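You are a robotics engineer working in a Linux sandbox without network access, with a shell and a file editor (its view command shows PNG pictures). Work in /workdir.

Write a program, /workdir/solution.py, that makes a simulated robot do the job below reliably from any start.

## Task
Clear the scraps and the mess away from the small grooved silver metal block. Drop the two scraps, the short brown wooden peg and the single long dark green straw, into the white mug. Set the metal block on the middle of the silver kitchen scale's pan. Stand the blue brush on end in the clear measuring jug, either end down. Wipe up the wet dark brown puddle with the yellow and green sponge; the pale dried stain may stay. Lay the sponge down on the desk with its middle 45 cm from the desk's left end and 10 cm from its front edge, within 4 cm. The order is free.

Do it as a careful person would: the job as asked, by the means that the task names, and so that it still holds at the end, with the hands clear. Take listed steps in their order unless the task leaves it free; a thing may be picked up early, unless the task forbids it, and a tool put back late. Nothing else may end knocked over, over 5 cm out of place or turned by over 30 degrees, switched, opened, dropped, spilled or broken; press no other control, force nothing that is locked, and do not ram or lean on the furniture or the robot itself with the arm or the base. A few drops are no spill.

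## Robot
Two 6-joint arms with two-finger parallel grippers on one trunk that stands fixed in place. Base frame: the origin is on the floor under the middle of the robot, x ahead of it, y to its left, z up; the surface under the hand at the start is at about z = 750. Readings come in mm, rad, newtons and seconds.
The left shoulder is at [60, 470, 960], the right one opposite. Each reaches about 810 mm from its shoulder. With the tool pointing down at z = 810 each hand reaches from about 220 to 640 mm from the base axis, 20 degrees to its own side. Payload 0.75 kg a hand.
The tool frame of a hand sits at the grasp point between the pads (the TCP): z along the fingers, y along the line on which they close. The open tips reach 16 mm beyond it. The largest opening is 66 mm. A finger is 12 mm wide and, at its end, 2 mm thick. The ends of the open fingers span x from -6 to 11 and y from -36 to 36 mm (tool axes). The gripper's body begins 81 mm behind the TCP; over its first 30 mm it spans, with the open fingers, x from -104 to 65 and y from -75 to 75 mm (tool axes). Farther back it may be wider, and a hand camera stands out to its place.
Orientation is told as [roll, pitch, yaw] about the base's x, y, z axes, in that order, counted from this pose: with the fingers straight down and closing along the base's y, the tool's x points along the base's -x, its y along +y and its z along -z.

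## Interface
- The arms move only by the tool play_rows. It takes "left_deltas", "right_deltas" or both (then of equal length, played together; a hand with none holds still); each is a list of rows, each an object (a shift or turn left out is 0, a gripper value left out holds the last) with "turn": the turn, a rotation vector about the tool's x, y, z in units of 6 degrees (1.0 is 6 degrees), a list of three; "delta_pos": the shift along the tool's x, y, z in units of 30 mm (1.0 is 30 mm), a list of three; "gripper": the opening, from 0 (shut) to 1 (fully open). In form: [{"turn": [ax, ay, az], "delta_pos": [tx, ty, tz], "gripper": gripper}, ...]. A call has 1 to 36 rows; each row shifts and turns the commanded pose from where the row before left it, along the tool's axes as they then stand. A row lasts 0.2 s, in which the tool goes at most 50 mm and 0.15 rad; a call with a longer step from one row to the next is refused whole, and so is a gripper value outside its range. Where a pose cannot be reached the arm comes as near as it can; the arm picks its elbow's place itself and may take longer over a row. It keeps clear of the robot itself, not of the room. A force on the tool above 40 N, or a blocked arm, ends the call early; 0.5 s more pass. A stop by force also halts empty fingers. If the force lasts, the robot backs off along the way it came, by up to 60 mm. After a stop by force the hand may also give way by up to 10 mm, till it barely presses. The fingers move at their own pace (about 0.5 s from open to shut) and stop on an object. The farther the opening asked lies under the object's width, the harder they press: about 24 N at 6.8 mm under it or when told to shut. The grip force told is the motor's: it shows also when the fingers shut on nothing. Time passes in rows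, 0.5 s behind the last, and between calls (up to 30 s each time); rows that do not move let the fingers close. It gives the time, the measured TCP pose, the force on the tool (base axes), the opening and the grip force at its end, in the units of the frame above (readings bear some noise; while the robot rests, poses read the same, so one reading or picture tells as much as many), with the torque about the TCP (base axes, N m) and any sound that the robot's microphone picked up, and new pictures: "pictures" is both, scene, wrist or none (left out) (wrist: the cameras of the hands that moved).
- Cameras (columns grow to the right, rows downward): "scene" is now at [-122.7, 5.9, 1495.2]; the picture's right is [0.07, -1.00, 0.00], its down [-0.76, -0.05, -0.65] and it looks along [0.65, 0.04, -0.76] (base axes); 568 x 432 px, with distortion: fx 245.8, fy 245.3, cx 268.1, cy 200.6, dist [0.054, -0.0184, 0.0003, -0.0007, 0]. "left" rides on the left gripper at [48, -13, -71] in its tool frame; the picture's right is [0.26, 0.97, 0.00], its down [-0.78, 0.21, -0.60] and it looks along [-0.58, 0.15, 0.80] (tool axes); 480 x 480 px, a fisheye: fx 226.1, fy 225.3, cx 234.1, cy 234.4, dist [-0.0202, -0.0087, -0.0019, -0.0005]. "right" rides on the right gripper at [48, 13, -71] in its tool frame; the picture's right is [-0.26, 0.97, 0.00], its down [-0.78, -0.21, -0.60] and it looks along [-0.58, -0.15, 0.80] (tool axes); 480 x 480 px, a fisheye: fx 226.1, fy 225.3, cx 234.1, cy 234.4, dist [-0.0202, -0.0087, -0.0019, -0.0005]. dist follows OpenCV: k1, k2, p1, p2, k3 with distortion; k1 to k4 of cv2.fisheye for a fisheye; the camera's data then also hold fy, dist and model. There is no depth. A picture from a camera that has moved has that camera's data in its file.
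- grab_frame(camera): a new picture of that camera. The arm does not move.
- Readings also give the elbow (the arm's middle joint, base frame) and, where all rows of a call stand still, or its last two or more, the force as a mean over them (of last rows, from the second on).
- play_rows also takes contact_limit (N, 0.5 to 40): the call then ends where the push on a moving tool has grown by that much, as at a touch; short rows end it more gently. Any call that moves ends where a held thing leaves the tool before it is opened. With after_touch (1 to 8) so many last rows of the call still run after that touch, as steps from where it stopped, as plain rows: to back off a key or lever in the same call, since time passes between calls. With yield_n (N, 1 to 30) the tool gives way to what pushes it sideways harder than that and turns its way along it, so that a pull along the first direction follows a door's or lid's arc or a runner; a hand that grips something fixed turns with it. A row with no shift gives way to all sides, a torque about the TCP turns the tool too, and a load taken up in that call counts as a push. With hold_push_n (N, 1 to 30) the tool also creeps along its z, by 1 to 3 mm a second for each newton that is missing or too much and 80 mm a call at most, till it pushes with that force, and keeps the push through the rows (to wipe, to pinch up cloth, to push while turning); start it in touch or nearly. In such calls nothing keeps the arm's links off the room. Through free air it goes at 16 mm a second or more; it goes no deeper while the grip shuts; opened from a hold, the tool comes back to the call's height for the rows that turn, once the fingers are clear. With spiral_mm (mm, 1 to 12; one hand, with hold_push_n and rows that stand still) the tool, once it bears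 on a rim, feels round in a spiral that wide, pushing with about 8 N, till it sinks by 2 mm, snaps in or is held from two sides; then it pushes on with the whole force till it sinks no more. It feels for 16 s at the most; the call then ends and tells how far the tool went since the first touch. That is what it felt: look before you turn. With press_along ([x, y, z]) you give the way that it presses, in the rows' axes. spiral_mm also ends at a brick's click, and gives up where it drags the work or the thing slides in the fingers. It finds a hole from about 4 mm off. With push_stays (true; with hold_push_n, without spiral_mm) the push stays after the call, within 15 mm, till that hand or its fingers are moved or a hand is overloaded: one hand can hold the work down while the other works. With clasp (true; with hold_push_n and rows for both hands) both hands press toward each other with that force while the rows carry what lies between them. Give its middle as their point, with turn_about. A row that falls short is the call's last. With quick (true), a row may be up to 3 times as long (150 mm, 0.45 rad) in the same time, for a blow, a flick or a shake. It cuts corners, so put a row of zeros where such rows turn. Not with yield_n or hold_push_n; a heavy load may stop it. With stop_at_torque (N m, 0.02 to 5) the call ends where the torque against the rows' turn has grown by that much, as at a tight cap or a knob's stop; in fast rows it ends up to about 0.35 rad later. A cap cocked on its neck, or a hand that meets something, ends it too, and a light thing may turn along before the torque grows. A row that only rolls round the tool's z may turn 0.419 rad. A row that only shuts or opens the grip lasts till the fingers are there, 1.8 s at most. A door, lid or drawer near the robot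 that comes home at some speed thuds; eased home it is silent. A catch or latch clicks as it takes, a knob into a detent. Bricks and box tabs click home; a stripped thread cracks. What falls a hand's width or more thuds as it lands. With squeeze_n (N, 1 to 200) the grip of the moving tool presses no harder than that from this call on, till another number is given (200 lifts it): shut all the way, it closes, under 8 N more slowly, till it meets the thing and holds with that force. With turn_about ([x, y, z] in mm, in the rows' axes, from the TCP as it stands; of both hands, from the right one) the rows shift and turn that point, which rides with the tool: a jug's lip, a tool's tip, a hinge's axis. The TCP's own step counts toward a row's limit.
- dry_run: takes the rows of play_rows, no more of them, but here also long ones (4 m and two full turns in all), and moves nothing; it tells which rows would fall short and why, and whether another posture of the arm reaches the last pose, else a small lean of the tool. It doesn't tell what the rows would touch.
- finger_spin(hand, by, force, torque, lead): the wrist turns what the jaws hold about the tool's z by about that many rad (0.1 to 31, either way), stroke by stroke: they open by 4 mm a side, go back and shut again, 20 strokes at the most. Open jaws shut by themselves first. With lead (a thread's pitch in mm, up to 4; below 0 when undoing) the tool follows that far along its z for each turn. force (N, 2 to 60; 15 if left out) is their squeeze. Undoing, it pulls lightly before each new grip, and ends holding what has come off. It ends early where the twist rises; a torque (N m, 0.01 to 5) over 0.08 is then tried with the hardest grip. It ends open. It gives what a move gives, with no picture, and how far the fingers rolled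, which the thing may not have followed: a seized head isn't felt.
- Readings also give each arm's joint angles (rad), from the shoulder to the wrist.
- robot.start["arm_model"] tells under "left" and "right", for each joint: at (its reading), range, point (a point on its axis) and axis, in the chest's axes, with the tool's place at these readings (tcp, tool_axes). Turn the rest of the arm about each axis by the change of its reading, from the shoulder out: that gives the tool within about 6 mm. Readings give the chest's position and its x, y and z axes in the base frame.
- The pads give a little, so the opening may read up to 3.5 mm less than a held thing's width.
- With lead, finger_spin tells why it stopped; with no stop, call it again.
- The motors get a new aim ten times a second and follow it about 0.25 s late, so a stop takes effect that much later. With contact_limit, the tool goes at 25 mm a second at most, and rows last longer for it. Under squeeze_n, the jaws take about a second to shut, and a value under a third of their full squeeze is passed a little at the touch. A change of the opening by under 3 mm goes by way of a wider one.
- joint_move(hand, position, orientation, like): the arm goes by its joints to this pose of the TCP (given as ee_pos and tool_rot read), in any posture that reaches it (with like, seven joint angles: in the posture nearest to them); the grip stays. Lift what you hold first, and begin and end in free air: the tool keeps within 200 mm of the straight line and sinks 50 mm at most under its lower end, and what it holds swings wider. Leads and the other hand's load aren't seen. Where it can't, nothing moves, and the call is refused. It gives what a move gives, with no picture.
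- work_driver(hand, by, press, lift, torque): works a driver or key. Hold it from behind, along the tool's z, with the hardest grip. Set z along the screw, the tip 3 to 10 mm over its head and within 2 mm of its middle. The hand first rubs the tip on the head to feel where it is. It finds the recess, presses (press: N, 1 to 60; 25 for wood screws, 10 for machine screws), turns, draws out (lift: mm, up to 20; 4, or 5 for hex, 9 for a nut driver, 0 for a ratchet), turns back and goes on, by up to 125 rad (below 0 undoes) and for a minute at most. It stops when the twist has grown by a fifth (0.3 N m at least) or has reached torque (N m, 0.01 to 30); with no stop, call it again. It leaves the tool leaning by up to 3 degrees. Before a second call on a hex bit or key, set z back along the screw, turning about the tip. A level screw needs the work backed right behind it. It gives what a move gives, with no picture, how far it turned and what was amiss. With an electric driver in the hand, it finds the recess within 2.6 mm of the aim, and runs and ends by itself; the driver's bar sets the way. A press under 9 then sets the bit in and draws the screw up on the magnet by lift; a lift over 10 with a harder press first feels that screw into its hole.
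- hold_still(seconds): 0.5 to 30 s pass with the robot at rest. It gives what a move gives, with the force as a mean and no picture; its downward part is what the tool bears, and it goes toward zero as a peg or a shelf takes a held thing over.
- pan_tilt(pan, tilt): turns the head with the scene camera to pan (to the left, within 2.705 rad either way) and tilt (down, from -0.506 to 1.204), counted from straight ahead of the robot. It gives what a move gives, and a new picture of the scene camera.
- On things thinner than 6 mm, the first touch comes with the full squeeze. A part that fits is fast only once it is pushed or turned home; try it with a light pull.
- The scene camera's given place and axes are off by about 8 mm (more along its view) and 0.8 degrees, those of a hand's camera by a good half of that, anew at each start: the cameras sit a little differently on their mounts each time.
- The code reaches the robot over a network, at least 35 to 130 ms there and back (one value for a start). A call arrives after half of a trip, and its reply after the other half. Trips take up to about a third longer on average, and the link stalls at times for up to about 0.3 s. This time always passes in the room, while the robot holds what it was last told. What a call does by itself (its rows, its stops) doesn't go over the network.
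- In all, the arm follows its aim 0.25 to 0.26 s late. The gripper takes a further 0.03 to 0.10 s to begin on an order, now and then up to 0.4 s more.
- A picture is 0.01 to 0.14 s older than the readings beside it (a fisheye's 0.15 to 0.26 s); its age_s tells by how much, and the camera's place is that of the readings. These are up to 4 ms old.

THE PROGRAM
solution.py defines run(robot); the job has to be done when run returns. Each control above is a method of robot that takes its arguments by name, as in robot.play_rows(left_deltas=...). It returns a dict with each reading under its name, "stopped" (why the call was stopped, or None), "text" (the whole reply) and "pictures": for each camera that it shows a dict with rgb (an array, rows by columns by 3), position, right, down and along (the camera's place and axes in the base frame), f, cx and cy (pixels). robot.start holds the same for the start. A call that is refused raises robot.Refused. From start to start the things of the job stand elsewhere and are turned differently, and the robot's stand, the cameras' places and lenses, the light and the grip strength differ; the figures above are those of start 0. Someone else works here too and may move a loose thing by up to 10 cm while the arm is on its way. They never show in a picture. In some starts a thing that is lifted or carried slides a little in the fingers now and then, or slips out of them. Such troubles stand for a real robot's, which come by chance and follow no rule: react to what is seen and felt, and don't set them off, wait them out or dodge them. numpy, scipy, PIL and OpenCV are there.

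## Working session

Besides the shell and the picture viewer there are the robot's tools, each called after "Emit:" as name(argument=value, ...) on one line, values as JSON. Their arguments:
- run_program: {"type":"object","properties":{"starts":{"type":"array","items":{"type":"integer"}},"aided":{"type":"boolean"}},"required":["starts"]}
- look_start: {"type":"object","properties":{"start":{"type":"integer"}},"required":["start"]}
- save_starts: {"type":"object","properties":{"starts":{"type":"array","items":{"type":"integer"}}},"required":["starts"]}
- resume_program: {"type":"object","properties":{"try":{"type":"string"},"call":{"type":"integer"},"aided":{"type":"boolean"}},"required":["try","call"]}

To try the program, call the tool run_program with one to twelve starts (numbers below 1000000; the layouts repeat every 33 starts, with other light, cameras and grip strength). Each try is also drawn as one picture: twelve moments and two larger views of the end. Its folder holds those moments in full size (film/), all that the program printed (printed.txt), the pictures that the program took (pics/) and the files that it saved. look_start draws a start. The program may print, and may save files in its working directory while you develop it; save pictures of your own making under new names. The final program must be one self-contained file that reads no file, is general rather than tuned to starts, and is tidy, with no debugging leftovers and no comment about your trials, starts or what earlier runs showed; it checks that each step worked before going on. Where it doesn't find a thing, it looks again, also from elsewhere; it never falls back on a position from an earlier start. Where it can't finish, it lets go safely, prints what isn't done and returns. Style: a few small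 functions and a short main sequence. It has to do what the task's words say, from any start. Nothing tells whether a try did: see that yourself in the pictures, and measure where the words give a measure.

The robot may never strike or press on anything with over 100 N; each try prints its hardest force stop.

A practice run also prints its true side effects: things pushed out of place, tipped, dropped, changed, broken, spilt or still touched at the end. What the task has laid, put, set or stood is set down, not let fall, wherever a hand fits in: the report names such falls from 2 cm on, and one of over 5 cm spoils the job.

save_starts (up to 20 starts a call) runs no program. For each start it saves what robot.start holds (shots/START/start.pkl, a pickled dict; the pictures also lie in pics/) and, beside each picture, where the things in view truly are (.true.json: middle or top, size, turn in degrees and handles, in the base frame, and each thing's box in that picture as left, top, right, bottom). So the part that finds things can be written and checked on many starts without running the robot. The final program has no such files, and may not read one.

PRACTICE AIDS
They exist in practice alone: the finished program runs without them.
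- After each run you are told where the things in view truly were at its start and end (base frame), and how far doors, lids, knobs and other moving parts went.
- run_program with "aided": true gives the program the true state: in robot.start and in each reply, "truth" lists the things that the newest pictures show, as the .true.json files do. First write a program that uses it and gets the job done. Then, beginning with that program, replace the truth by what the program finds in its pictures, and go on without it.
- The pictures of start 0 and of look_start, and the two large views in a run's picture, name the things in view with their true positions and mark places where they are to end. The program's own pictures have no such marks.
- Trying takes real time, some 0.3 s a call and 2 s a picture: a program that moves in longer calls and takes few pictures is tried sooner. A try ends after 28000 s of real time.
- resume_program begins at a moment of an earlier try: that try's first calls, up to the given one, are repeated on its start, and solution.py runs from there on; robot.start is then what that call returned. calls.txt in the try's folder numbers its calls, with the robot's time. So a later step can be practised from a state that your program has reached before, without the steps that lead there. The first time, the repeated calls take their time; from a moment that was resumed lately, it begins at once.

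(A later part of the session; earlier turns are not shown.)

View /workdir/view/m.png

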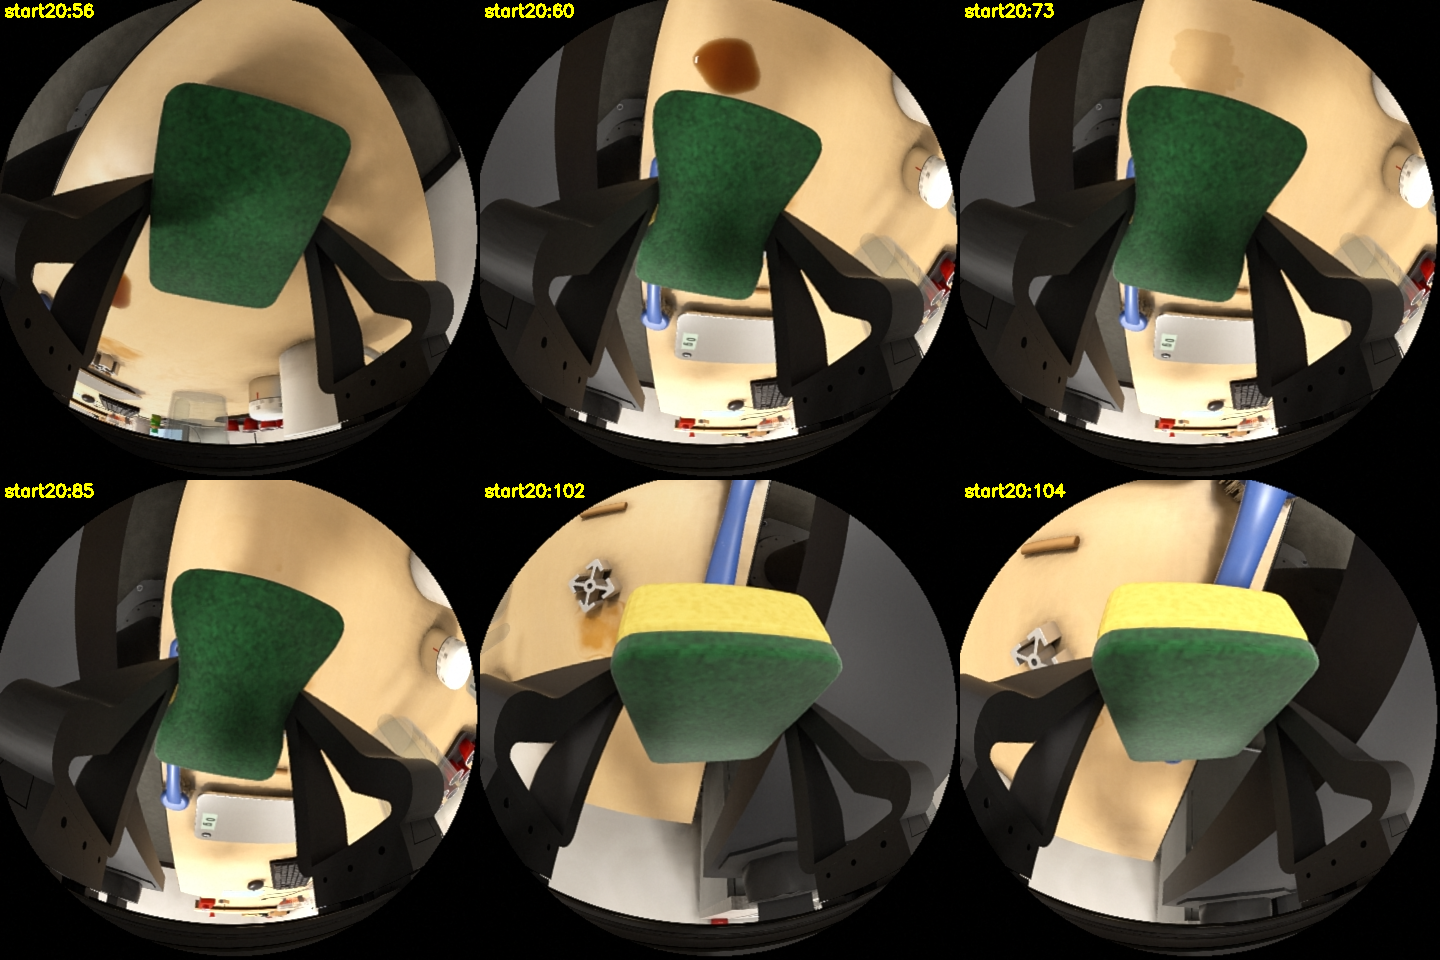

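```bash
cd /workdir && wc -l src/*.py dev/*.py && cat src/a_head.py src/b_see.py
```

```text
   49 src/a_head.py
  274 src/b_see.py
  180 src/c_move.py
  240 src/d_job.py
   43 dev/align.py
   66 dev/align2.py
   36 dev/base.py
   19 dev/chk1.py
   12 dev/chk2.py
    9 dev/chk3.py
    8 dev/chk4.py
   16 dev/chk5.py
   18 dev/chk6.py
    9 dev/chk7.py
    7 dev/chk8.py
   13 dev/chk9.py
   35 dev/exp1.py
   16 dev/exp2.py
   22 dev/exp3.py
   14 dev/exp4.py
   27 dev/geo.py
   36 dev/hook.py
   25 dev/kin.py
   18 dev/lib.py
   11 dev/montage.py
   13 dev/pics.py
   10 dev/show.py
   19 dev/t_scene.py
   17 dev/t_wrist.py
 1262 total
"""Tidies the desk: scraps into the mug, block onto the scale, puddle wiped, sponge laid down, brush into the jug.

The head camera finds the things and checks each result; a hand's own camera guides the last
centimetres.  Lengths are in mm and angles in degrees, in the base frame, unless told otherwise.
"""
from collections import namedtuple
from copy import copy

import cv2
import numpy as np
from scipy import ndimage
from scipy.spatial.transform import Rotation

DESK = 750.0
UP = np.array([0.0, 0.0, 1.0])
WORK_AREA = ((190, 720), (-330, 590))


def ramp(value, low, high):
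    """0 at low, 1 at high, and straight in between."""
    return np.clip((value - low) / (high - low), 0, 1)


def heading(angle):
    return np.array([np.cos(np.radians(angle)), np.sin(np.radians(angle)), 0.0])


def bearing(vector):
    return np.degrees(np.arctan2(vector[1], vector[0]))


def wrap(angle, period=360):
    return (angle + period / 2) % period - period / 2


def gap(a, b):
    """The level distance of two points."""
    return np.hypot(a[0] - b[0], a[1] - b[1])


def turn_about_z(angle):
    return Rotation.from_euler("z", angle, degrees=True).as_matrix()


def grid(*axes):
    """Every combination of the given values, one a row."""
    return np.stack(np.meshgrid(*axes, indexing="ij"), -1).reshape(-1, len(axes)).astype(float)


# ---------------------------------------------------------------- seeing

class View:
    """A picture with its camera, and maps that tell how each pixel's colour differs from the desk's."""

    def __init__(self, picture):
        self.camera = picture
        self.position = np.array(picture["position"], float)
        self.axes = np.array([picture[axis] for axis in ("right", "down", "along")], float)
        self.close = picture["model"] == "fisheye"
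        logs = np.log(picture["rgb"].astype(np.float32) + 10)
        red, green, blue = np.moveaxis(logs - self.desk_colour(logs), -1, 0)
        cool, light, leafy = blue - red, (red + green + blue) / 3, green - (red + blue) / 2
        glare = (picture["rgb"][..., 0] > 245) & (picture["rgb"][..., 2] < 225)
        cool[glare] = np.minimum(cool[glare], 0)
        lit = ramp(light, -1.1, -0.7)
        self.maps = {
            "light": light,
            "cool": cool,
            "wood": ramp(cool, 0.4, 0.1) * ramp(leafy, 0.25, 0.15) * lit,
            "grey": ramp(cool, 0.05, 0.45) * ramp(cool, 1.0, 0.8) * ramp(leafy, 0.25, 0.15) * lit,
            "green": ramp(green - red, 0.2, 0.8) * ramp(leafy, 0.05, 0.2),
            "blue": ramp(cool, 0.55, 1.15) * ramp(leafy, 0.15, 0.05) * ramp(blue, -1.0, -0.6),
            "wet": ramp(red - green, 0.2, 0.45) * ramp(cool, -0.2, -0.5),
            "haze": np.clip(cool, -0.05, 0.25),
            "dark": ramp(red, 0, -1.6),
            "brown": 0.2 - light,
            "shine": ramp(blue, -0.6, 0.5),
        }

    def desk_colour(self, logs):
        points = grid(np.arange(270, 650, 8), np.arange(-300, 450, 8), [DESK])
        colours = np.stack([self.sample(logs[..., i], points) for i in range(3)], -1)
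        colours = colours[colours[:, 0] > np.percentile(colours[:, 0], 97) - 0.6]
        warmth = colours[:, 0] - colours[:, 2]
        return np.median(colours[abs(warmth - np.percentile(warmth, 75)) < 0.12], 0).astype(np.float32)

    def told_in(self, origin, axes):
        """The same view, with the camera's place told in another frame."""
        view = copy(self)
        view.position, view.axes = (self.position - origin) @ axes, self.axes @ axes
        return view

    def project(self, points):
        """The pixel columns and rows of points."""
        x, y, z = np.moveaxis((points - self.position) @ self.axes.T, -1, 0).astype(np.float32)
        k = [float(value) for value in self.camera["dist"]]
        radius = np.hypot(x, y) + 1e-6
        if self.close:
            angle = np.arctan2(radius, z)
            a2 = np.minimum(angle, 1.4) ** 2
            scale = angle * (1 + a2 * (k[0] + a2 * (k[1] + a2 * (k[2] + a2 * k[3])))) / radius
        else:
            z = np.maximum(z, 1)
            a2 = np.minimum(radius / z, 1.6) ** 2
            scale = (1 + a2 * (k[0] + a2 * (k[1] + a2 * k[4]))) / z
        return self.camera["cx"] + self.camera["f"] * scale * x, self.camera["cy"] + self.camera["fy"] * scale * y

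    def sample(self, image, points):
        """The values of an image, or of the map of that name, where points show in it."""
        image = self.maps[image] if isinstance(image, str) else image
        columns, rows = self.project(points)
        return ndimage.map_coordinates(image, [rows, columns], order=1, mode="constant")


Found = namedtuple("Found", "at angle score")
Model = namedtuple("Model", "height step turn period hint score least")


def circle(radius, z=0.0, count=24):
    return np.array([radius * heading(angle) + z * UP for angle in np.arange(count) * 360 / count])


def outline(length, width, margins, corner=8.0, count=5):
    """Points along a rectangle's four sides, so far outside it as each of the margins tells."""
    along, across = (np.linspace(corner - size / 2, size / 2 - corner, count) for size in (length, width))
    margins = np.array(margins, float)
    return np.vstack([grid(along, side * (width / 2 + margins), [0]) for side in (1, -1)]
                     + [grid(side * (length / 2 + margins), across, [0]) for side in (1, -1)])


def blob(cue, radius):
    """A quick hint for where a thing may be: much of the cue in a disc."""
    return lambda probe: probe(cue, np.vstack([circle(radius, count=8), circle(radius / 2, count=5)])).mean(-1)


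def speck(cue, inner, outer):
    """A quick hint for where a small thing may be: more of the cue in a disc than in most of a ring around."""
    return lambda probe: blob(cue, inner)(probe) - np.sort(probe(cue, circle(outer, count=12)), -1)[:, 8]


def edge_contrast(probe, cue, length, width, corner):
    margins = np.array([1.0, 3.0, 6.0])
    return (probe(cue, outline(length, width, -margins, corner)).mean(-1)
            - probe(cue, outline(length, width, margins, corner)).mean(-1))


def ridge(probe, cue, length, width, count):
    """How well a rod of that size stands out, along all its length and no farther."""
    def relief(along, across=0):
        middle = sum(probe(cue, grid(along, [across + y], [0])) for y in (-width / 3, 0, width / 3)) / 3
        return middle - np.maximum(*(probe(cue, grid(along, [across + y], [0])) for y in (-width / 2 - 5, width / 2 + 5)))
    body = np.sort(relief(np.linspace(2 - length / 2, length / 2 - 2, count)), -1)
    strength = np.maximum((body.mean(-1) + body[:, count // 4]) / 2, 1e-3)
    beyond = [np.maximum(relief(side * (length / 2 + np.array([3, 7, 14])), across), 0).mean(-1)
              for side in (1, -1) for across in (-5, 0, 5)]
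    return np.sqrt(strength) * ramp(np.max(beyond, 0) / strength, 0.7, 0)


def straw_score(probe):
    return ridge(probe, "dark", 123, 5, 20) * ramp(probe("dark", grid(np.linspace(-55, 55, 6), [-12, 12], [0])).mean(-1), 0.6, 0.3)


def peg_score(probe):
    warm = -probe("cool", grid([-16, -8, 0, 8, 16], [0], [0])).mean(-1)
    desk = probe("wood", outline(49, 9, [10], 0, 4)).mean(-1)
    black = probe("dark", grid([-16, -8, 0, 8, 16], [-2, 0, 2], [0])).mean(-1)
    return ridge(probe, "brown", 49, 8, 12) * ramp(warm, -0.1, 0.1) * ramp(desk, 0.6, 0.85) * ramp(black, 0.8, 0.3)


def block_score(probe):
    """The cut face: a bright cross with arrow heads, dark grooves between its arms, and desk around it."""
    def fourfold(points):
        return np.vstack([np.array(points, float) @ turn_about_z(angle).T for angle in (0, 90, 180, 270)])
    metal = fourfold([(6, 6, 0), (10, 10, 0), (14, 14, 0), (17, 17, 0), (17.3, 11, 0), (11, 17.3, 0), (3.5, 3.5, 0)])
    grooves = fourfold([(10, 0, 0), (12, 4, 0), (12, -4, 0), (15, 0, 0)])
    pattern = probe("shine", metal).mean(-1) - probe("shine", grooves).mean(-1)
    grey = probe("grey", metal).mean(-1) - probe("grey", outline(38, 38, [12], -4, 4)).mean(-1)
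    return np.minimum(pattern + 0.1, 2 * grey) + 0.3 * (pattern + grey)


def sponge_score(probe):
    return edge_contrast(probe, "green", 90, 60, 9)


def scale_score(probe):
    return edge_contrast(probe, "grey", 220, 170, 18) * ramp(blob("grey", 70)(probe), 0, 0.5)


def brush_contrast(probe, inside, outside):
    """The origin is the middle of the brush; its head lies toward +x, and higher than the handle's end."""
    def blue(points):
        return probe("blue", np.c_[points[:, :2], np.interp(points[:, 0], [-125, -65, 20, 100], [-10, -7, 2, 11])]).mean(-1)
    return blue(inside) - blue(outside)


def handle_score(probe):
    along = [-105, -85, -65, -45, -25]
    return brush_contrast(probe, np.vstack([grid(along, [-8, -4, 4, 8]), grid([-123, -120, -116], [-3, 3])]),
                          np.vstack([grid(along, [-17, -13, 13, 17]), grid([-127, -131, -138], [-3, 3])]))


def brush_score(probe):
    neck = brush_contrast(probe, grid([10, 40, 70], [-3, 3]), grid([10, 40, 65], [-16, 16]))
    head = brush_contrast(probe, circle(15, count=10) + [102, 0, 0], circle(28, count=10)[np.arange(-3, 4)] + [102, 0, 0])
    return (handle_score(probe) + neck + head) / 3


def mug_score(probe):
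    """The rim: a white ring that is brighter than the inner wall, on a white body."""
    white = probe("grey", np.vstack([circle(36, count=12), circle(24, -45, 8), circle(24, -85, 8)])).mean(-1)
    inward = np.clip(probe("light", circle(37)) - probe("light", circle(30)), -0.2, 0.25).mean(-1)
    outward = np.clip(probe("shine", circle(37)) - probe("shine", circle(43)), -0.3, 0.3).mean(-1)
    return (inward + outward) * white ** 2


def rim_score(probe):
    """The mug from right above: a white ring around a dark bottom."""
    ring = probe("grey", np.vstack([circle(38), circle(36)])) - probe("grey", np.vstack([circle(40), circle(43)]))
    return ring.mean(-1) * ramp(probe("dark", circle(15, -85, 8)).mean(-1), 0.2, 0.6)


def ear_score(probe):
    """The mug's handle, from right above; the origin is the middle of the rim."""
    along = [50, 57, 64, 70]
    return probe("grey", grid(along, [-3, 0, 3], [-18])).mean(-1) - probe("grey", grid(along, [-14, 14], [-18])).mean(-1)


def jug_score(probe):
    """The outline of the clear cone, inside which the desk looks a little grey."""
    def contrast(inner, outer):
        return (probe("haze", inner, facing=True) - probe("haze", outer, facing=True)).mean(-1)

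    def flank(side, margins):
        return np.array([(0, side * (47 + 0.09 * z + margin), z) for z in np.linspace(5, 110, 8) for margin in margins])

    def foot(margins):
        return np.array([(47 + margin) * heading(angle) for angle in np.linspace(120, 240, 7) for margin in margins])
    parts = np.array([contrast(flank(side, [-3, -7]), flank(side, [3, 7])) for side in (1, -1)]
                     + [contrast(foot([-4, -9]), foot([4, 9]))])
    return (parts.mean(0) + parts.min(0)) / 2 * ramp(blob("haze", 35)(probe), 0.24, 0.2) * blob("wood", 35)(probe)


def jug_hint(probe):
    return np.minimum(blob("haze", 35)(probe), 0.1) * blob("wood", 35)(probe)


def puddle_score(probe):
    return probe("wet", np.vstack([circle(8, count=6), circle(16, count=12), circle(22, count=12)])).mean(-1)


def tips_score(probe):
    """The open fingers' dark tips, in the tool's frame: their inner edges and the edges that slope away."""
    margins = np.array([0.4, 1.0, 2.0])

    def edges(side, margins):
        sloping = grid(margins, [36, 39, 42], [0])
        sloping[:, 0] += 9 - 0.32 * (sloping[:, 1] - 33)
        return [points * [1, side, 1] for points in (grid([1, 3, 5], 33 - margins, [0]), sloping)]
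    contrasts = np.array([(probe("dark", inner) - probe("dark", outer)).mean(-1) for side in (1, -1)
                          for inner, outer in zip(edges(side, -margins), edges(side, margins))])
    return (contrasts.mean(0) + contrasts.min(0)) / 2


MODELS = {
    "straw": Model(3, 3, 4, 180, speck("dark", 1, 11), straw_score, 0.3),
    "peg": Model(5, 3, 10, 180, speck("brown", 2, 13), peg_score, 0.28),
    "block": Model(20, 2.5, 10, 90, speck("grey", 14, 38), block_score, 0.5),
    "sponge": Model(32, 5, 12, 180, blob("green", 25), sponge_score, 0.15),
    "scale": Model(18, 6, 6, 180, blob("grey", 75), scale_score, 0.2),
    "brush": Model(25, 5, 4, 360, blob("blue", 6), brush_score, 0.35),
    "handle": Model(25, 4, 5, 360, None, handle_score, 0.35),
    "mug": Model(94, 3, 0, 0, blob("grey", 36), mug_score, 0.06),
    "rim": Model(94, 2.5, 0, 0, None, rim_score, 0.25),
    "jug": Model(0, 4, 0, 0, jug_hint, jug_score, 0.03),
    "tips": Model(0, 1, 0, 0, None, tips_score, 0.4),
    "puddle": Model(1, 3, 0, 0, blob("wet", 16), puddle_score, 0.3),
}


def rate(view, score, poses):
    """A score at each pose (x, y, z, angle); it probes the view's maps at points of the thing's own frame."""
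    def probe(cue, points, facing=False):
        away = poses[:, :2] - view.position[:2]
        angle = (np.arctan2(away[:, 1], away[:, 0]) if facing else np.radians(poses[:, 3]))[:, None]
        x, y, z = np.asarray(points, float).T
        turned = np.broadcast_arrays(x * np.cos(angle) - y * np.sin(angle), x * np.sin(angle) + y * np.cos(angle), z)
        return view.sample(cue, poses[:, None, :3] + np.stack(turned, -1))
    return score(probe)


def refine(view, model, pose, depth):
    """Climbs to the best pose near the given one; depth is the first step along the line of sight."""
    steps = np.arange(-2, 3)
    for shrink in (1, 0.6, 0.35, 0.2, 0.1):
        sight = (pose[:3] - view.position) / (pose[2] - view.position[2])
        shifts = steps * model.step / 2
        moves = shrink * grid(shifts, shifts, [0], np.unique(steps * model.turn / 3), np.unique(steps * depth))
        poses = pose + moves[:, :4] + np.outer(moves[:, 4], [*sight, 0])
        scores = rate(view, model.score, poses)
        pose = poses[scores.argmax()]
    return Found(pose[:3], pose[3], scores.max())


def find(view, name, near=None, radius=130, depth=0, height=None, angles=None):
    """Where the thing shows best, in the work area or around near; None if it shows nowhere."""
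    model = MODELS[name]
    area = WORK_AREA if near is None else [(near[i] - radius, near[i] + radius) for i in (0, 1)]
    places = grid(*(np.arange(*span, model.step) for span in area), [DESK + model.height if height is None else height], [0])
    if angles is None:
        angles = np.arange(0, model.period, model.turn) if model.period else [0]
    if model.hint:
        places = places[np.argsort(-rate(view, model.hint, places))[:30000 // len(angles)]]
    poses = np.vstack([places + [0, 0, 0, angle] for angle in angles])
    scores = rate(view, model.score, poses)
    best = []
    for _ in range(3):
        pose = poses[scores.argmax()]
        best.append(refine(view, model, pose, depth))
        scores[np.hypot(*(poses[:, :2] - pose[:2]).T) < 20] = -1
    found = max(best, key=lambda candidate: candidate.score)
    return found if found.score >= model.least else None
```

```bash
cd /workdir && cat src/c_move.py
```

```text
# ---------------------------------------------------------------- moving
# A pose is (x, y, z, angle, lean): the fingers close across the heading angle, and lean toward it.

class Setback(Exception):
    """A step did not go as it should."""


def tool_axes(pose):
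    return Rotation.from_euler("ZY", [pose[3], -pose[4]], degrees=True).as_matrix() @ np.diag([-1.0, 1.0, -1.0])


def pose_with(point, place, angle, lean):
    """The pose that brings a point of the tool's frame to a place."""
    return np.array([*(place - tool_axes([0, 0, 0, angle, lean]) @ point), angle, lean])


def shifted(pose, shift):
    return np.array(pose, float) + [*shift, 0, 0]


def raised(pose, height):
    return shifted(pose, height * UP)


def hand_points(opening):
    """Points on the fingers, their rail, the two cameras and the wrist, in the tool's frame."""
    fingers = [(x, side * (opening / 2 + thick), z) for side in (1, -1)
               for z, thick, ends in ((16, 3, (-5, 10)), (0, 11, (-11, 13)), (-25, 21, (-18, 17)), (-55, 28, (-26, 20)))
               for x in ends]
    return np.vstack([fingers, grid([-35, 28], [-75, -50, -25, 0, 25, 50, 75], [-77]), grid([-104, -70], [-22, 22], [-81, -125]),
                      grid([65], [-28, 0, 28], [-64, -90]), circle(50, -130, 8), circle(45, -200, 8)])


def clearance(pose, points, posts):
    """How far points of the tool's frame keep from upright posts, each (x, y, radius, top)."""
    points = pose[:3] + points @ tool_axes(pose).T
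    beside = np.linalg.norm(points[:, None, :2] - posts[:, :2], axis=-1) - posts[:, 2]
    return np.maximum(beside, points[:, None, 2] - posts[:, 3]).min()


class Arm:
    """One arm. It keeps track of the pose that it was told, which the soft joints trail by some millimetres."""
    LINK, HAND, REACH = 303.0, 200.0, 592.0

    def __init__(self, robot, side):
        self.robot, self.side = robot, side
        self.shoulder = np.add(robot.start["chest position"], robot.start["arm_model"][side]["point"][1])
        self.lag = np.zeros(3)
        self.mount, self.mount_score = None, 0
        self.floor = 0.0
        self.load = np.zeros((0, 3))
        self.read(robot.start)
        self.aim_where_it_is()

    def read(self, reply):
        self.position = np.array(reply[self.side + "_ee_pos"], float)
        self.axes = Rotation.from_euler("xyz", reply[self.side + "_tool_rot"]).as_matrix() @ np.diag([-1.0, 1.0, -1.0])
        self.opening = reply[self.side + "_grip_width"]
        self.squeeze = reply[self.side + "_grip_force"]
        self.force = reply[self.side + "_wrist_force"]

    def aim_where_it_is(self):
        angle = bearing(self.axes[:, 1]) - 90
        lean = np.degrees(np.arctan2(self.axes[:, 2] @ heading(angle), -self.axes[2, 2]))
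        self.aim, self.aim_axes = self.unwound([*self.position, angle, lean]), self.axes

    def to_wrist(self, pose):
        return pose[:3] - self.HAND * tool_axes(pose)[:, 2] - self.shoulder

    def unwound(self, pose):
        """The same pose, with its angle within half a turn of the way that the arm points."""
        pose = np.array(pose, float)
        waist = bearing(self.to_wrist(pose))
        pose[3] = waist + wrap(pose[3] - waist)
        return pose

    def within_reach(self, pose):
        wrist = self.to_wrist(pose)
        excess = np.hypot(*wrist[:2]) - np.sqrt(self.REACH ** 2 - wrist[2] ** 2)
        return shifted(pose, -max(excess, 0) * heading(bearing(wrist)))

    def strain(self, pose):
        """0 for an easy pose, more near the arm's limits or with the wrist stretched out, and infinite beyond them."""
        wrist = self.to_wrist(pose)
        distance, waist = np.linalg.norm(wrist), bearing(wrist)
        if not 170 < distance < self.REACH - 4 or abs(wrap(pose[3] - waist)) > 168:
            return np.inf
        slope = np.arcsin(wrist[2] / distance) - np.arccos(distance / 2 / self.LINK)
        forearm, fingers = np.cos(slope) * heading(waist) + np.sin(slope) * UP, tool_axes(pose)[:, 2]
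        bend = np.degrees(np.arccos(forearm @ fingers))
        hinge = np.cross(forearm, fingers)
        twist = np.degrees(np.arctan2(np.linalg.norm(np.cross(hinge, heading(waist + 90))), hinge @ heading(waist + 90)))
        if not 14 < bend < 118 or twist > 140:
            return np.inf
        return 12 * ramp(distance, 550, self.REACH) + 12 * ramp(bend, 30, 14) + 8 * ramp(twist, 90, 140)

    def line(self, start, end, step):
        """Poses along the way from start to end, in steps that the arm can follow."""
        change = end - start
        count = np.ceil(max(np.linalg.norm(change[:3]) / step, np.linalg.norm(change[3:]) / 6, 1))
        return [self.within_reach(start + change * (i + 1) / count) for i in range(int(count))]

    def play(self, rows, **options):
        reply = self.robot.play_rows(**{self.side + "_deltas": rows}, **options)
        self.read(reply)
        return reply

    def follow(self, *poses, step=30):
        """Goes through the poses in straight lines."""
        corners = [self.aim] + [self.unwound(pose) for pose in poses]
        way = [pose for start, end in zip(corners, corners[1:]) for pose in self.line(start, end, step)]
        for first in range(0, len(way), 36):
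            rows = []
            for pose in way[first:first + 36]:
                turn = Rotation.from_matrix(self.aim_axes.T @ tool_axes(pose)).as_rotvec(degrees=True)
                rows.append({"turn": list(turn / 6), "delta_pos": list((pose - self.aim)[:3] @ self.aim_axes / 30)})
                self.aim, self.aim_axes = pose, tool_axes(pose)
            reply = self.play(rows)
            if reply["stopped"]:
                self.aim_where_it_is()
                raise Setback(f"the {self.side} arm was stopped: {reply['stopped']}")

    def settle(self, pose):
        """Comes down onto a pose, where friction is least fickle, and learns how far it stays behind its aim."""
        aim = shifted(pose, self.lag)
        self.follow(raised(aim, max(self.aim[2] - aim[2], 28)), aim)
        self.lag = np.clip(aim[:3] - self.position, -15, 15)

    def lower(self, pose, above, below=0):
        """Goes down to a pose, and up to below past it, feeling its way from above; tells whether it touched.

        A touch shows in the tool staying behind its aim, which tells more than the force does with these joints.
        """
        def step(down, most):
            sideways = np.clip(0.7 * (pose - [*self.position, 0, 0])[:2], -most, most)
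            self.follow(shifted(self.aim, [*sideways, -down]), step=12)
            return self.position[2] - self.aim[2]
        free = step(max(self.position[2] - pose[2] - above, 3), 4)
        while self.position[2] > pose[2] - below + 1:
            behind = step(min(3, self.position[2] - pose[2] + below), 1.5)
            note("      low", self.position - pose[:3], behind - free, np.array(self.force))
            if behind > free + 3:
                return True
        return False

    def grip(self, opening, force=200):
        self.play([{"gripper": min(opening / 66, 1)}] + [{}] * 2, squeeze_n=force)

    def look(self):
        """The hand camera's view. Where the open finger tips show well, they tell how the camera sits on its mount."""
        view = View(self.robot.grab_frame(camera=self.side)["pictures"][self.side])
        in_tool = view.told_in(self.position, self.axes)
        tips = find(in_tool, "tips", (0, 0), 9, depth=1.5, height=16) if self.opening > 65 else None
        if tips and tips.score > self.mount_score:
            self.mount, self.mount_score = in_tool.position - tips.at + 16 * UP, tips.score
        if self.mount_score:
            view.position = self.position + self.axes @ self.mount
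        return view

    def shape(self):
        return np.vstack([hand_points(self.opening), self.load])

    def travel(self, pose, posts):
        """Rises as far as the things in the way need, and goes over to above the pose."""
        pose, shape = self.unwound(pose), self.shape()
        for height in np.arange(pose[2], 1250, 20):
            start, end = raised(self.aim, max(height - self.aim[2], 0)), raised(pose, height - pose[2])
            if min(clearance(passing, shape, posts) for passing in [start] + self.line(start, end, 20)) > 45:
                break
        self.follow(start, end)

    def choose(self, options, shape, posts):
        """Of options, each (cost, pose, detail), the one that is easiest and leaves most room; None if none does."""
        def merit(option):
            room = clearance(option[1], shape, posts)
            return min(room, 30) + 2 * min(room, 10) - option[0] - self.strain(option[1])
        best = max(options, key=merit)
        return best if np.isfinite(merit(best)) else None
```

```bash
cd /workdir && cat src/d_job.py dev/exp4.py dev/hook.py dev/build.sh dev/n.sh
```

```text
# ---------------------------------------------------------------- the job

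# Where along a thing it may be held, at which turns to it, how high the finger tips go, how wide it is and the
# fingers open, which leans are wanted and allowed, and points that outline it (along, across, height).
Hold = namedtuple("Hold", "spots turns tips width opening force leans body")
HOLDS = {
    "block": Hold([0], [0, 90, 180, 270], 5, 38, 60, 200, (0, -20, 25), grid([-19, 19], [-19, 19], [0, 20])),
    "peg": Hold([0, -8, 8], [0, 180], 0, 9, 28, 200, (0, -20, 30), grid([-25, 0, 25], [0], [4])),
    "straw": Hold([-30, 30, -40, 40, -50, 50], [0, 180], 0, 6, 26, 200, (-15, -25, 25), grid([-61, -30, 0, 30, 61], [0], [3])),
    "sponge": Hold([0, -12, 12], [0, 180], 13, 60, 66, 200, (0, -20, 20), grid([-45, 0, 45], [-30, 30], [0, 32])),
    "brush": Hold([-75], [0, 180], 4, 24, 44, 200, (-15, -20, 20), grid(np.linspace(-125, 125, 7), [-15, 15], [0, 35])),
}
# Upright posts that cover each thing: (along, across, radius, height).
POSTS = {
    "block": [(0, 0, 26, 20)],
    "peg": [(x, 0, 6, 9) for x in (-20, -10, 0, 10, 20)],
    "straw": [(x, 0, 5, 6) for x in range(-60, 61, 12)],
    "sponge": [(x, y, 22, 32) for x in (-27, 0, 27) for y in (-12, 12)],
    "scale": [(x, y, 30, 18) for x in range(-85, 86, 34) for y in range(-60, 61, 30)],
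    "brush": [(x, 0, 15, 30) for x in range(-115, 90, 20)] + [(102, 0, 26, 40)],
    "mug": [(0, 0, 41, 95), (0, 0, 62, 85)],
    "jug": [(0, 0, 64, 145), (0, 0, 90, 135)],
}
FINGER_TIPS = np.array([2.5, 0.0, 16.0])


def placed(points, thing):
    """Points of a thing's own frame, with heights above the desk, in the base frame."""
    return np.array(points, float) @ turn_about_z(thing.angle).T + [*thing.at[:2], DESK]


class Job:
    def __init__(self, robot):
        self.robot = robot
        self.left, self.right = Arm(robot, "left"), Arm(robot, "right")
        self.things = {}

    def posts(self, *ignored):
        posts = [(*placed([x, y, 0], thing)[:2], radius, DESK + height) for name, thing in self.things.items()
                 if name not in ignored for x, y, radius, height in POSTS.get(name, [])]
        return np.array(posts + [(0, 0, 1, 0)], float)

    def park(self, arm):
        arm.follow(raised(arm.aim, max(1050 - arm.aim[2], 0)), [250, 600 if arm is self.left else -450, 1080, 0, 0])

    def survey(self):
        self.view = View(self.robot.pan_tilt(pan=0.3, tilt=0.92)["pictures"]["scene"])
        found = {name: find(self.view, name) for name in [*POSTS, "puddle"]}
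        self.things = {name: thing for name, thing in found.items() if thing}

    def grasp_pose(self, name, thing, spot, turn, lean):
        hold = HOLDS[name]
        return pose_with(FINGER_TIPS, placed([spot, 0, hold.tips], thing), thing.angle + turn, lean)

    def plan_grasp(self, arm, name):
        hold, thing = HOLDS[name], self.things[name]
        wanted, least, most = hold.leans
        options = []
        for spot, turn, lean in grid(hold.spots, hold.turns, np.arange(least, most + 1, 5)):
            pose = self.grasp_pose(name, thing, spot, turn, lean)
            backward = abs(spot) > 20 and spot * np.cos(np.radians(turn)) < 0
            cost = 0.3 * abs(lean - (-wanted if backward else wanted)) + 0.2 * abs(spot) + 15 * backward
            cost += 0.02 * abs(arm.unwound(pose)[3] - bearing(arm.to_wrist(pose)))
            options.append((cost, pose, (spot, turn, lean)))
        return arm.choose(options, hand_points(hold.opening), self.posts(name))

    def sight(self, arm, name, expected, radius, depth=0):
        """The thing as the hand's camera shows it, told by the angle that is nearest to the expected one."""
        model = "handle" if name == "brush" else name
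        angles = expected.angle + np.arange(-30, 31, 5) if name == "brush" else None
        thing = find(arm.look(), model, expected.at, radius, depth, DESK + arm.floor + MODELS[model].height, angles)
        if thing is None:
            raise Setback(f"the {arm.side} hand's camera does not show the {name}")
        return thing._replace(angle=expected.angle + wrap(thing.angle - expected.angle, MODELS[model].period or 360))

    def pick(self, arm, name):
        hold, thing = HOLDS[name], self.things[name]
        _, pose, grasp = self.plan_grasp(arm, name)
        arm.grip(66)
        arm.travel(raised(pose, 140), self.posts())
        arm.settle(raised(pose, 110))
        thing = self.sight(arm, name, thing, 60)
        for _ in range(3):
            arm.settle(raised(self.grasp_pose(name, thing, *grasp), arm.floor + (32 if name == "sponge" else 42)))
            thing = self.sight(arm, name, thing, 25)
            pose = raised(self.grasp_pose(name, thing, *grasp), arm.floor)
            miss = (pose[:3] - arm.position) @ turn_about_z(pose[3])
            note("miss", miss)
            if abs(miss[0]) < 6 and abs(miss[1]) < (2 if name == "sponge" else 4):
                break
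        arm.grip(hold.opening)
        touched = arm.lower(pose, 28 if name == "sponge" else 16, 0 if hold.tips else 16)
        note("down", name, touched, arm.position - pose[:3])
        if touched:
            arm.floor += arm.position[2] - pose[2]
            pose[2] = arm.position[2]
        if name == "sponge":
            arm.look()
        arm.grip(46 if name == "sponge" else 0, hold.force)
        note("held", name, arm.opening, arm.squeeze)
        if name != "sponge" and not hold.width - 5 < arm.opening < hold.width + 5:
            raise Setback(f"the fingers missed the {name}")
        arm.load = (placed(hold.body, thing) - arm.position + arm.floor * UP) @ tool_axes(pose)
        arm.offset = np.array([*(thing.at - self.things[name].at)[:2], 0])
        del self.things[name]

    def release(self, arm, opening=66):
        arm.grip(opening)
        arm.load = np.zeros((0, 3))

    def plan_set_down(self, arm, place):
        middle = arm.load.mean(0)
        rise = -((arm.load - middle) @ tool_axes(arm.aim).T)[:, 2].min()
        options = [(0.05 * abs(wrap(angle - arm.aim[3])), pose_with(middle, place + rise * UP, angle, arm.aim[4]), None)
                   for angle in range(-180, 180, 10)]
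        return arm.choose(options, arm.shape(), self.posts("scale"))[1]

    def set_down(self, arm, pose):
        arm.settle(raised(pose, 25))
        touched = arm.lower(raised(pose, arm.floor), 12, 20)
        note("set", touched, arm.position - pose[:3])
        self.release(arm)
        arm.follow(raised(arm.aim, 80), step=15)

    def weigh_block(self):
        if self.plan_grasp(self.right, "block") is None:
            self.pick(self.left, "block")
            pose = self.plan_set_down(self.left, np.array([self.things["scale"].at[0] - 70, self.things["scale"].at[1] + 140, DESK]))
            self.left.travel(raised(pose, 60), self.posts())
            self.set_down(self.left, pose)
            self.park(self.left)
            self.survey()
        arm = self.right
        self.pick(arm, "block")
        scale = self.things["scale"]
        pan = lambda scale: scale.at + 18 * heading(wrap(scale.angle, 180))
        pose = self.plan_set_down(arm, pan(scale))
        arm.travel(raised(pose, 120), self.posts())
        arm.settle(raised(pose, 100))
        seen = self.sight(arm, "scale", scale, 60)
        self.set_down(arm, shifted(pose, pan(seen) - pan(scale)))
        self.park(arm)

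    def locate_mug(self, arm):
        mug = self.things["mug"]
        angle = bearing(mug.at - arm.shoulder)
        pose = pose_with(np.array([45.0, 0, 105]), mug.at, angle, 0)
        arm.travel(raised(pose, 25), self.posts())
        arm.settle(pose)
        return self.sight(arm, "rim", mug, 60, 3)

    def drop_peg(self):
        arm = self.left
        self.pick(arm, "peg")
        mug = self.locate_mug(arm)
        pose = pose_with(arm.load.mean(0), mug.at, *arm.aim[3:])
        arm.settle(raised(pose, 30))
        arm.settle(raised(pose, -6))
        self.release(arm, 24)
        self.locate_mug(arm)
        self.park(arm)

    def plan_upright(self, arm, place, slope, ignored):
        """A pose in which the held thing hangs at that slope, with its far end at the place."""
        ends = arm.load[np.argsort(np.linalg.norm(arm.load, axis=1))]
        count = 4 if len(ends) > 5 else 1
        end = ends[-count:].mean(0)
        along = end - arm.load.mean(0)
        side = np.sign(along[0])
        lean = side * (slope - np.degrees(np.arctan2(along[2], abs(along[0]))))
        options = [(0.1 * abs(wrap(angle + 90 * (side - 1) + 75)), pose_with(end, place, angle, lean), end) for angle in range(-180, 180, 10)]
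        options = [(cost + arm.strain(raised(pose, 170)), pose, end) for cost, pose, end in options]
        return arm.choose(options, hand_points(arm.opening), self.posts(*ignored))[1:]

    def drop_straw(self):
        arm = self.left
        self.pick(arm, "straw")
        mug = self.locate_mug(arm)
        pose, end = self.plan_upright(arm, mug.at - 50 * UP, 78, [])
        note("upright", pose, end)
        arm.travel(raised(pose, 100), self.posts())
        arm.settle(raised(pose, 70))
        self.robot.grab_frame(camera="scene")
        arm.lower(pose, 6)
        self.robot.grab_frame(camera="scene")
        self.release(arm, 30)
        arm.follow(raised(arm.aim, 100))
        self.locate_mug(arm)
        self.park(arm)

    def wipe(self):
        arm = self.left
        self.pick(arm, "sponge")
        puddle = self.things["puddle"].at + arm.offset
        middle = arm.load.mean(0)
        pose = pose_with(middle, puddle + 15 * UP, -90, arm.aim[4])
        arm.travel(raised(pose, 100), self.posts())
        arm.settle(shifted(pose, [0, -90, 100]))
        arm.look()
        arm.settle(shifted(pose, [0, 30, 25]))
        note("touch", arm.lower(shifted(pose, [0, 30, arm.floor]), 12, 5), arm.position - pose[:3])
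        self.robot.grab_frame(camera="scene")
        start = arm.aim
        arm.follow(shifted(start, [0, -60, 0]), step=10)
        note("wiped", arm.position - pose[:3], arm.force, arm.opening)
        arm.follow(raised(arm.aim, 120))
        arm.settle(shifted(pose, [0, -90, 100]))
        arm.look()
        arm.settle(shifted(pose, [0, -30, 25]))
        note("touch", arm.lower(shifted(pose, [0, -30, arm.floor]), 12, 5), arm.position - pose[:3])
        start = arm.aim
        arm.follow(shifted(start, [0, 60, 0]), start, shifted(start, [0, 60, 0]), start, step=10)
        note("wiped", arm.position - pose[:3], arm.force, arm.opening)
        arm.follow(raised(arm.aim, 120))
        arm.settle(shifted(pose, [0, -90, 100]))
        arm.look()
        pose = self.plan_set_down(arm, np.array([310, 50, DESK]))
        arm.travel(raised(pose, 60), self.posts())
        self.set_down(arm, pose)
        self.park(arm)

    def stand_brush(self):
        arm = self.left
        self.pick(arm, "brush")
        arm.follow(raised(arm.aim, 100), step=12)
        self.robot.grab_frame(camera="scene")
        jug = self.things["jug"]
        pose, end = self.plan_upright(arm, jug.at + arm.offset + 8 * UP, 88, [])
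        note("upright", pose, end)
        arm.travel(raised(pose, 200), self.posts())
        arm.settle(raised(pose, 170))
        self.robot.grab_frame(camera="scene")
        note("touch", arm.lower(pose, 25, 25), arm.position - pose[:3])
        self.robot.grab_frame(camera="scene")
        self.release(arm)
        self.robot.grab_frame(camera="scene")
        arm.follow(shifted(arm.aim, -90 * tool_axes(arm.aim)[:, 2] + 20 * UP), step=10)
        self.park(arm)


def run(robot):
    job = Job(robot)
    job.park(job.left); job.park(job.right)
    for step in (job.drop_straw, job.wipe, job.stand_brush):
      for attempt in range(1):
        job.survey()
        try:
            step()
            break
        except Setback as why:
            print(why)
            for arm in (job.left, job.right):
                job.release(arm); job.park(arm)
    job.survey()


# ---- development hooks
import pickle, os
np.set_printoptions(precision=1, suppress=True, linewidth=200)
LOG = []
NOTES = []
def note(*a):
    NOTES.append(" ".join(str(round(float(x), 2)) if isinstance(x, (float, np.floating)) else str(x) for x in a))
class Spy:
    def __init__(s, robot):
        s.r = robot; s.start = robot.start; s.Refused = robot.Refused; s.n = 0; LOG.append(("start", {}, robot.start))
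    def __getattr__(s, name):
        def call(**k):
            r = getattr(s.r, name)(**k); s.n += 1; LOG.append((name, k, r))
            if r.get("stopped"): note(f"#{s.n} STOP", r["stopped"][:150])
            if "fell short" in r["text"] or "short of" in r["text"]: note(f"#{s.n} SHORT", r["text"][:200])
            for line in r["text"].split("\n"):
                if "sound" in line.lower() or "heard" in line.lower(): note(f"#{s.n}", line[:150])
            if r.get("pictures"): note(f"#{s.n} picture", list(r["pictures"]), "t", r.get("t", ""))
            return r
        return call
_find = find
def find(view, name, near=None, *a, **k):
    f = _find(view, name, near, *a, **k)
    note("   find", name, *((f.at, f.angle, f.score) if f else ("none",)), *(("d", f.at[:2] - near[:2]) if f and near is not None else ()))
    return f
_run = run
def run(robot):
    spy = Spy(robot)
    import builtins
    globals()["print"] = lambda *a: (note("PRINT", f"#{spy.n}", *a), builtins.print(f"#{spy.n}", *a))
    try:
        _run(spy)
    finally:
        pickle.dump(LOG, open("log.pkl", "wb")); open("notes.txt", "w").write("\n".join(NOTES) + "\n")
#!/bin/sh
# build.sh [extra files]: src + extras -> solution.py
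cd /workdir; cat src/*.py "$@" > solution.py; python -m py_compile solution.py && wc -l solution.py
#!/bin/sh
grep -v "find \(block\|peg\|straw\|sponge\|scale\|brush\|mug\|jug\|puddle\) [^d]*$" /workdir/runs/$1/notes.txt | grep -v "^      low" | cut -c1-170
```

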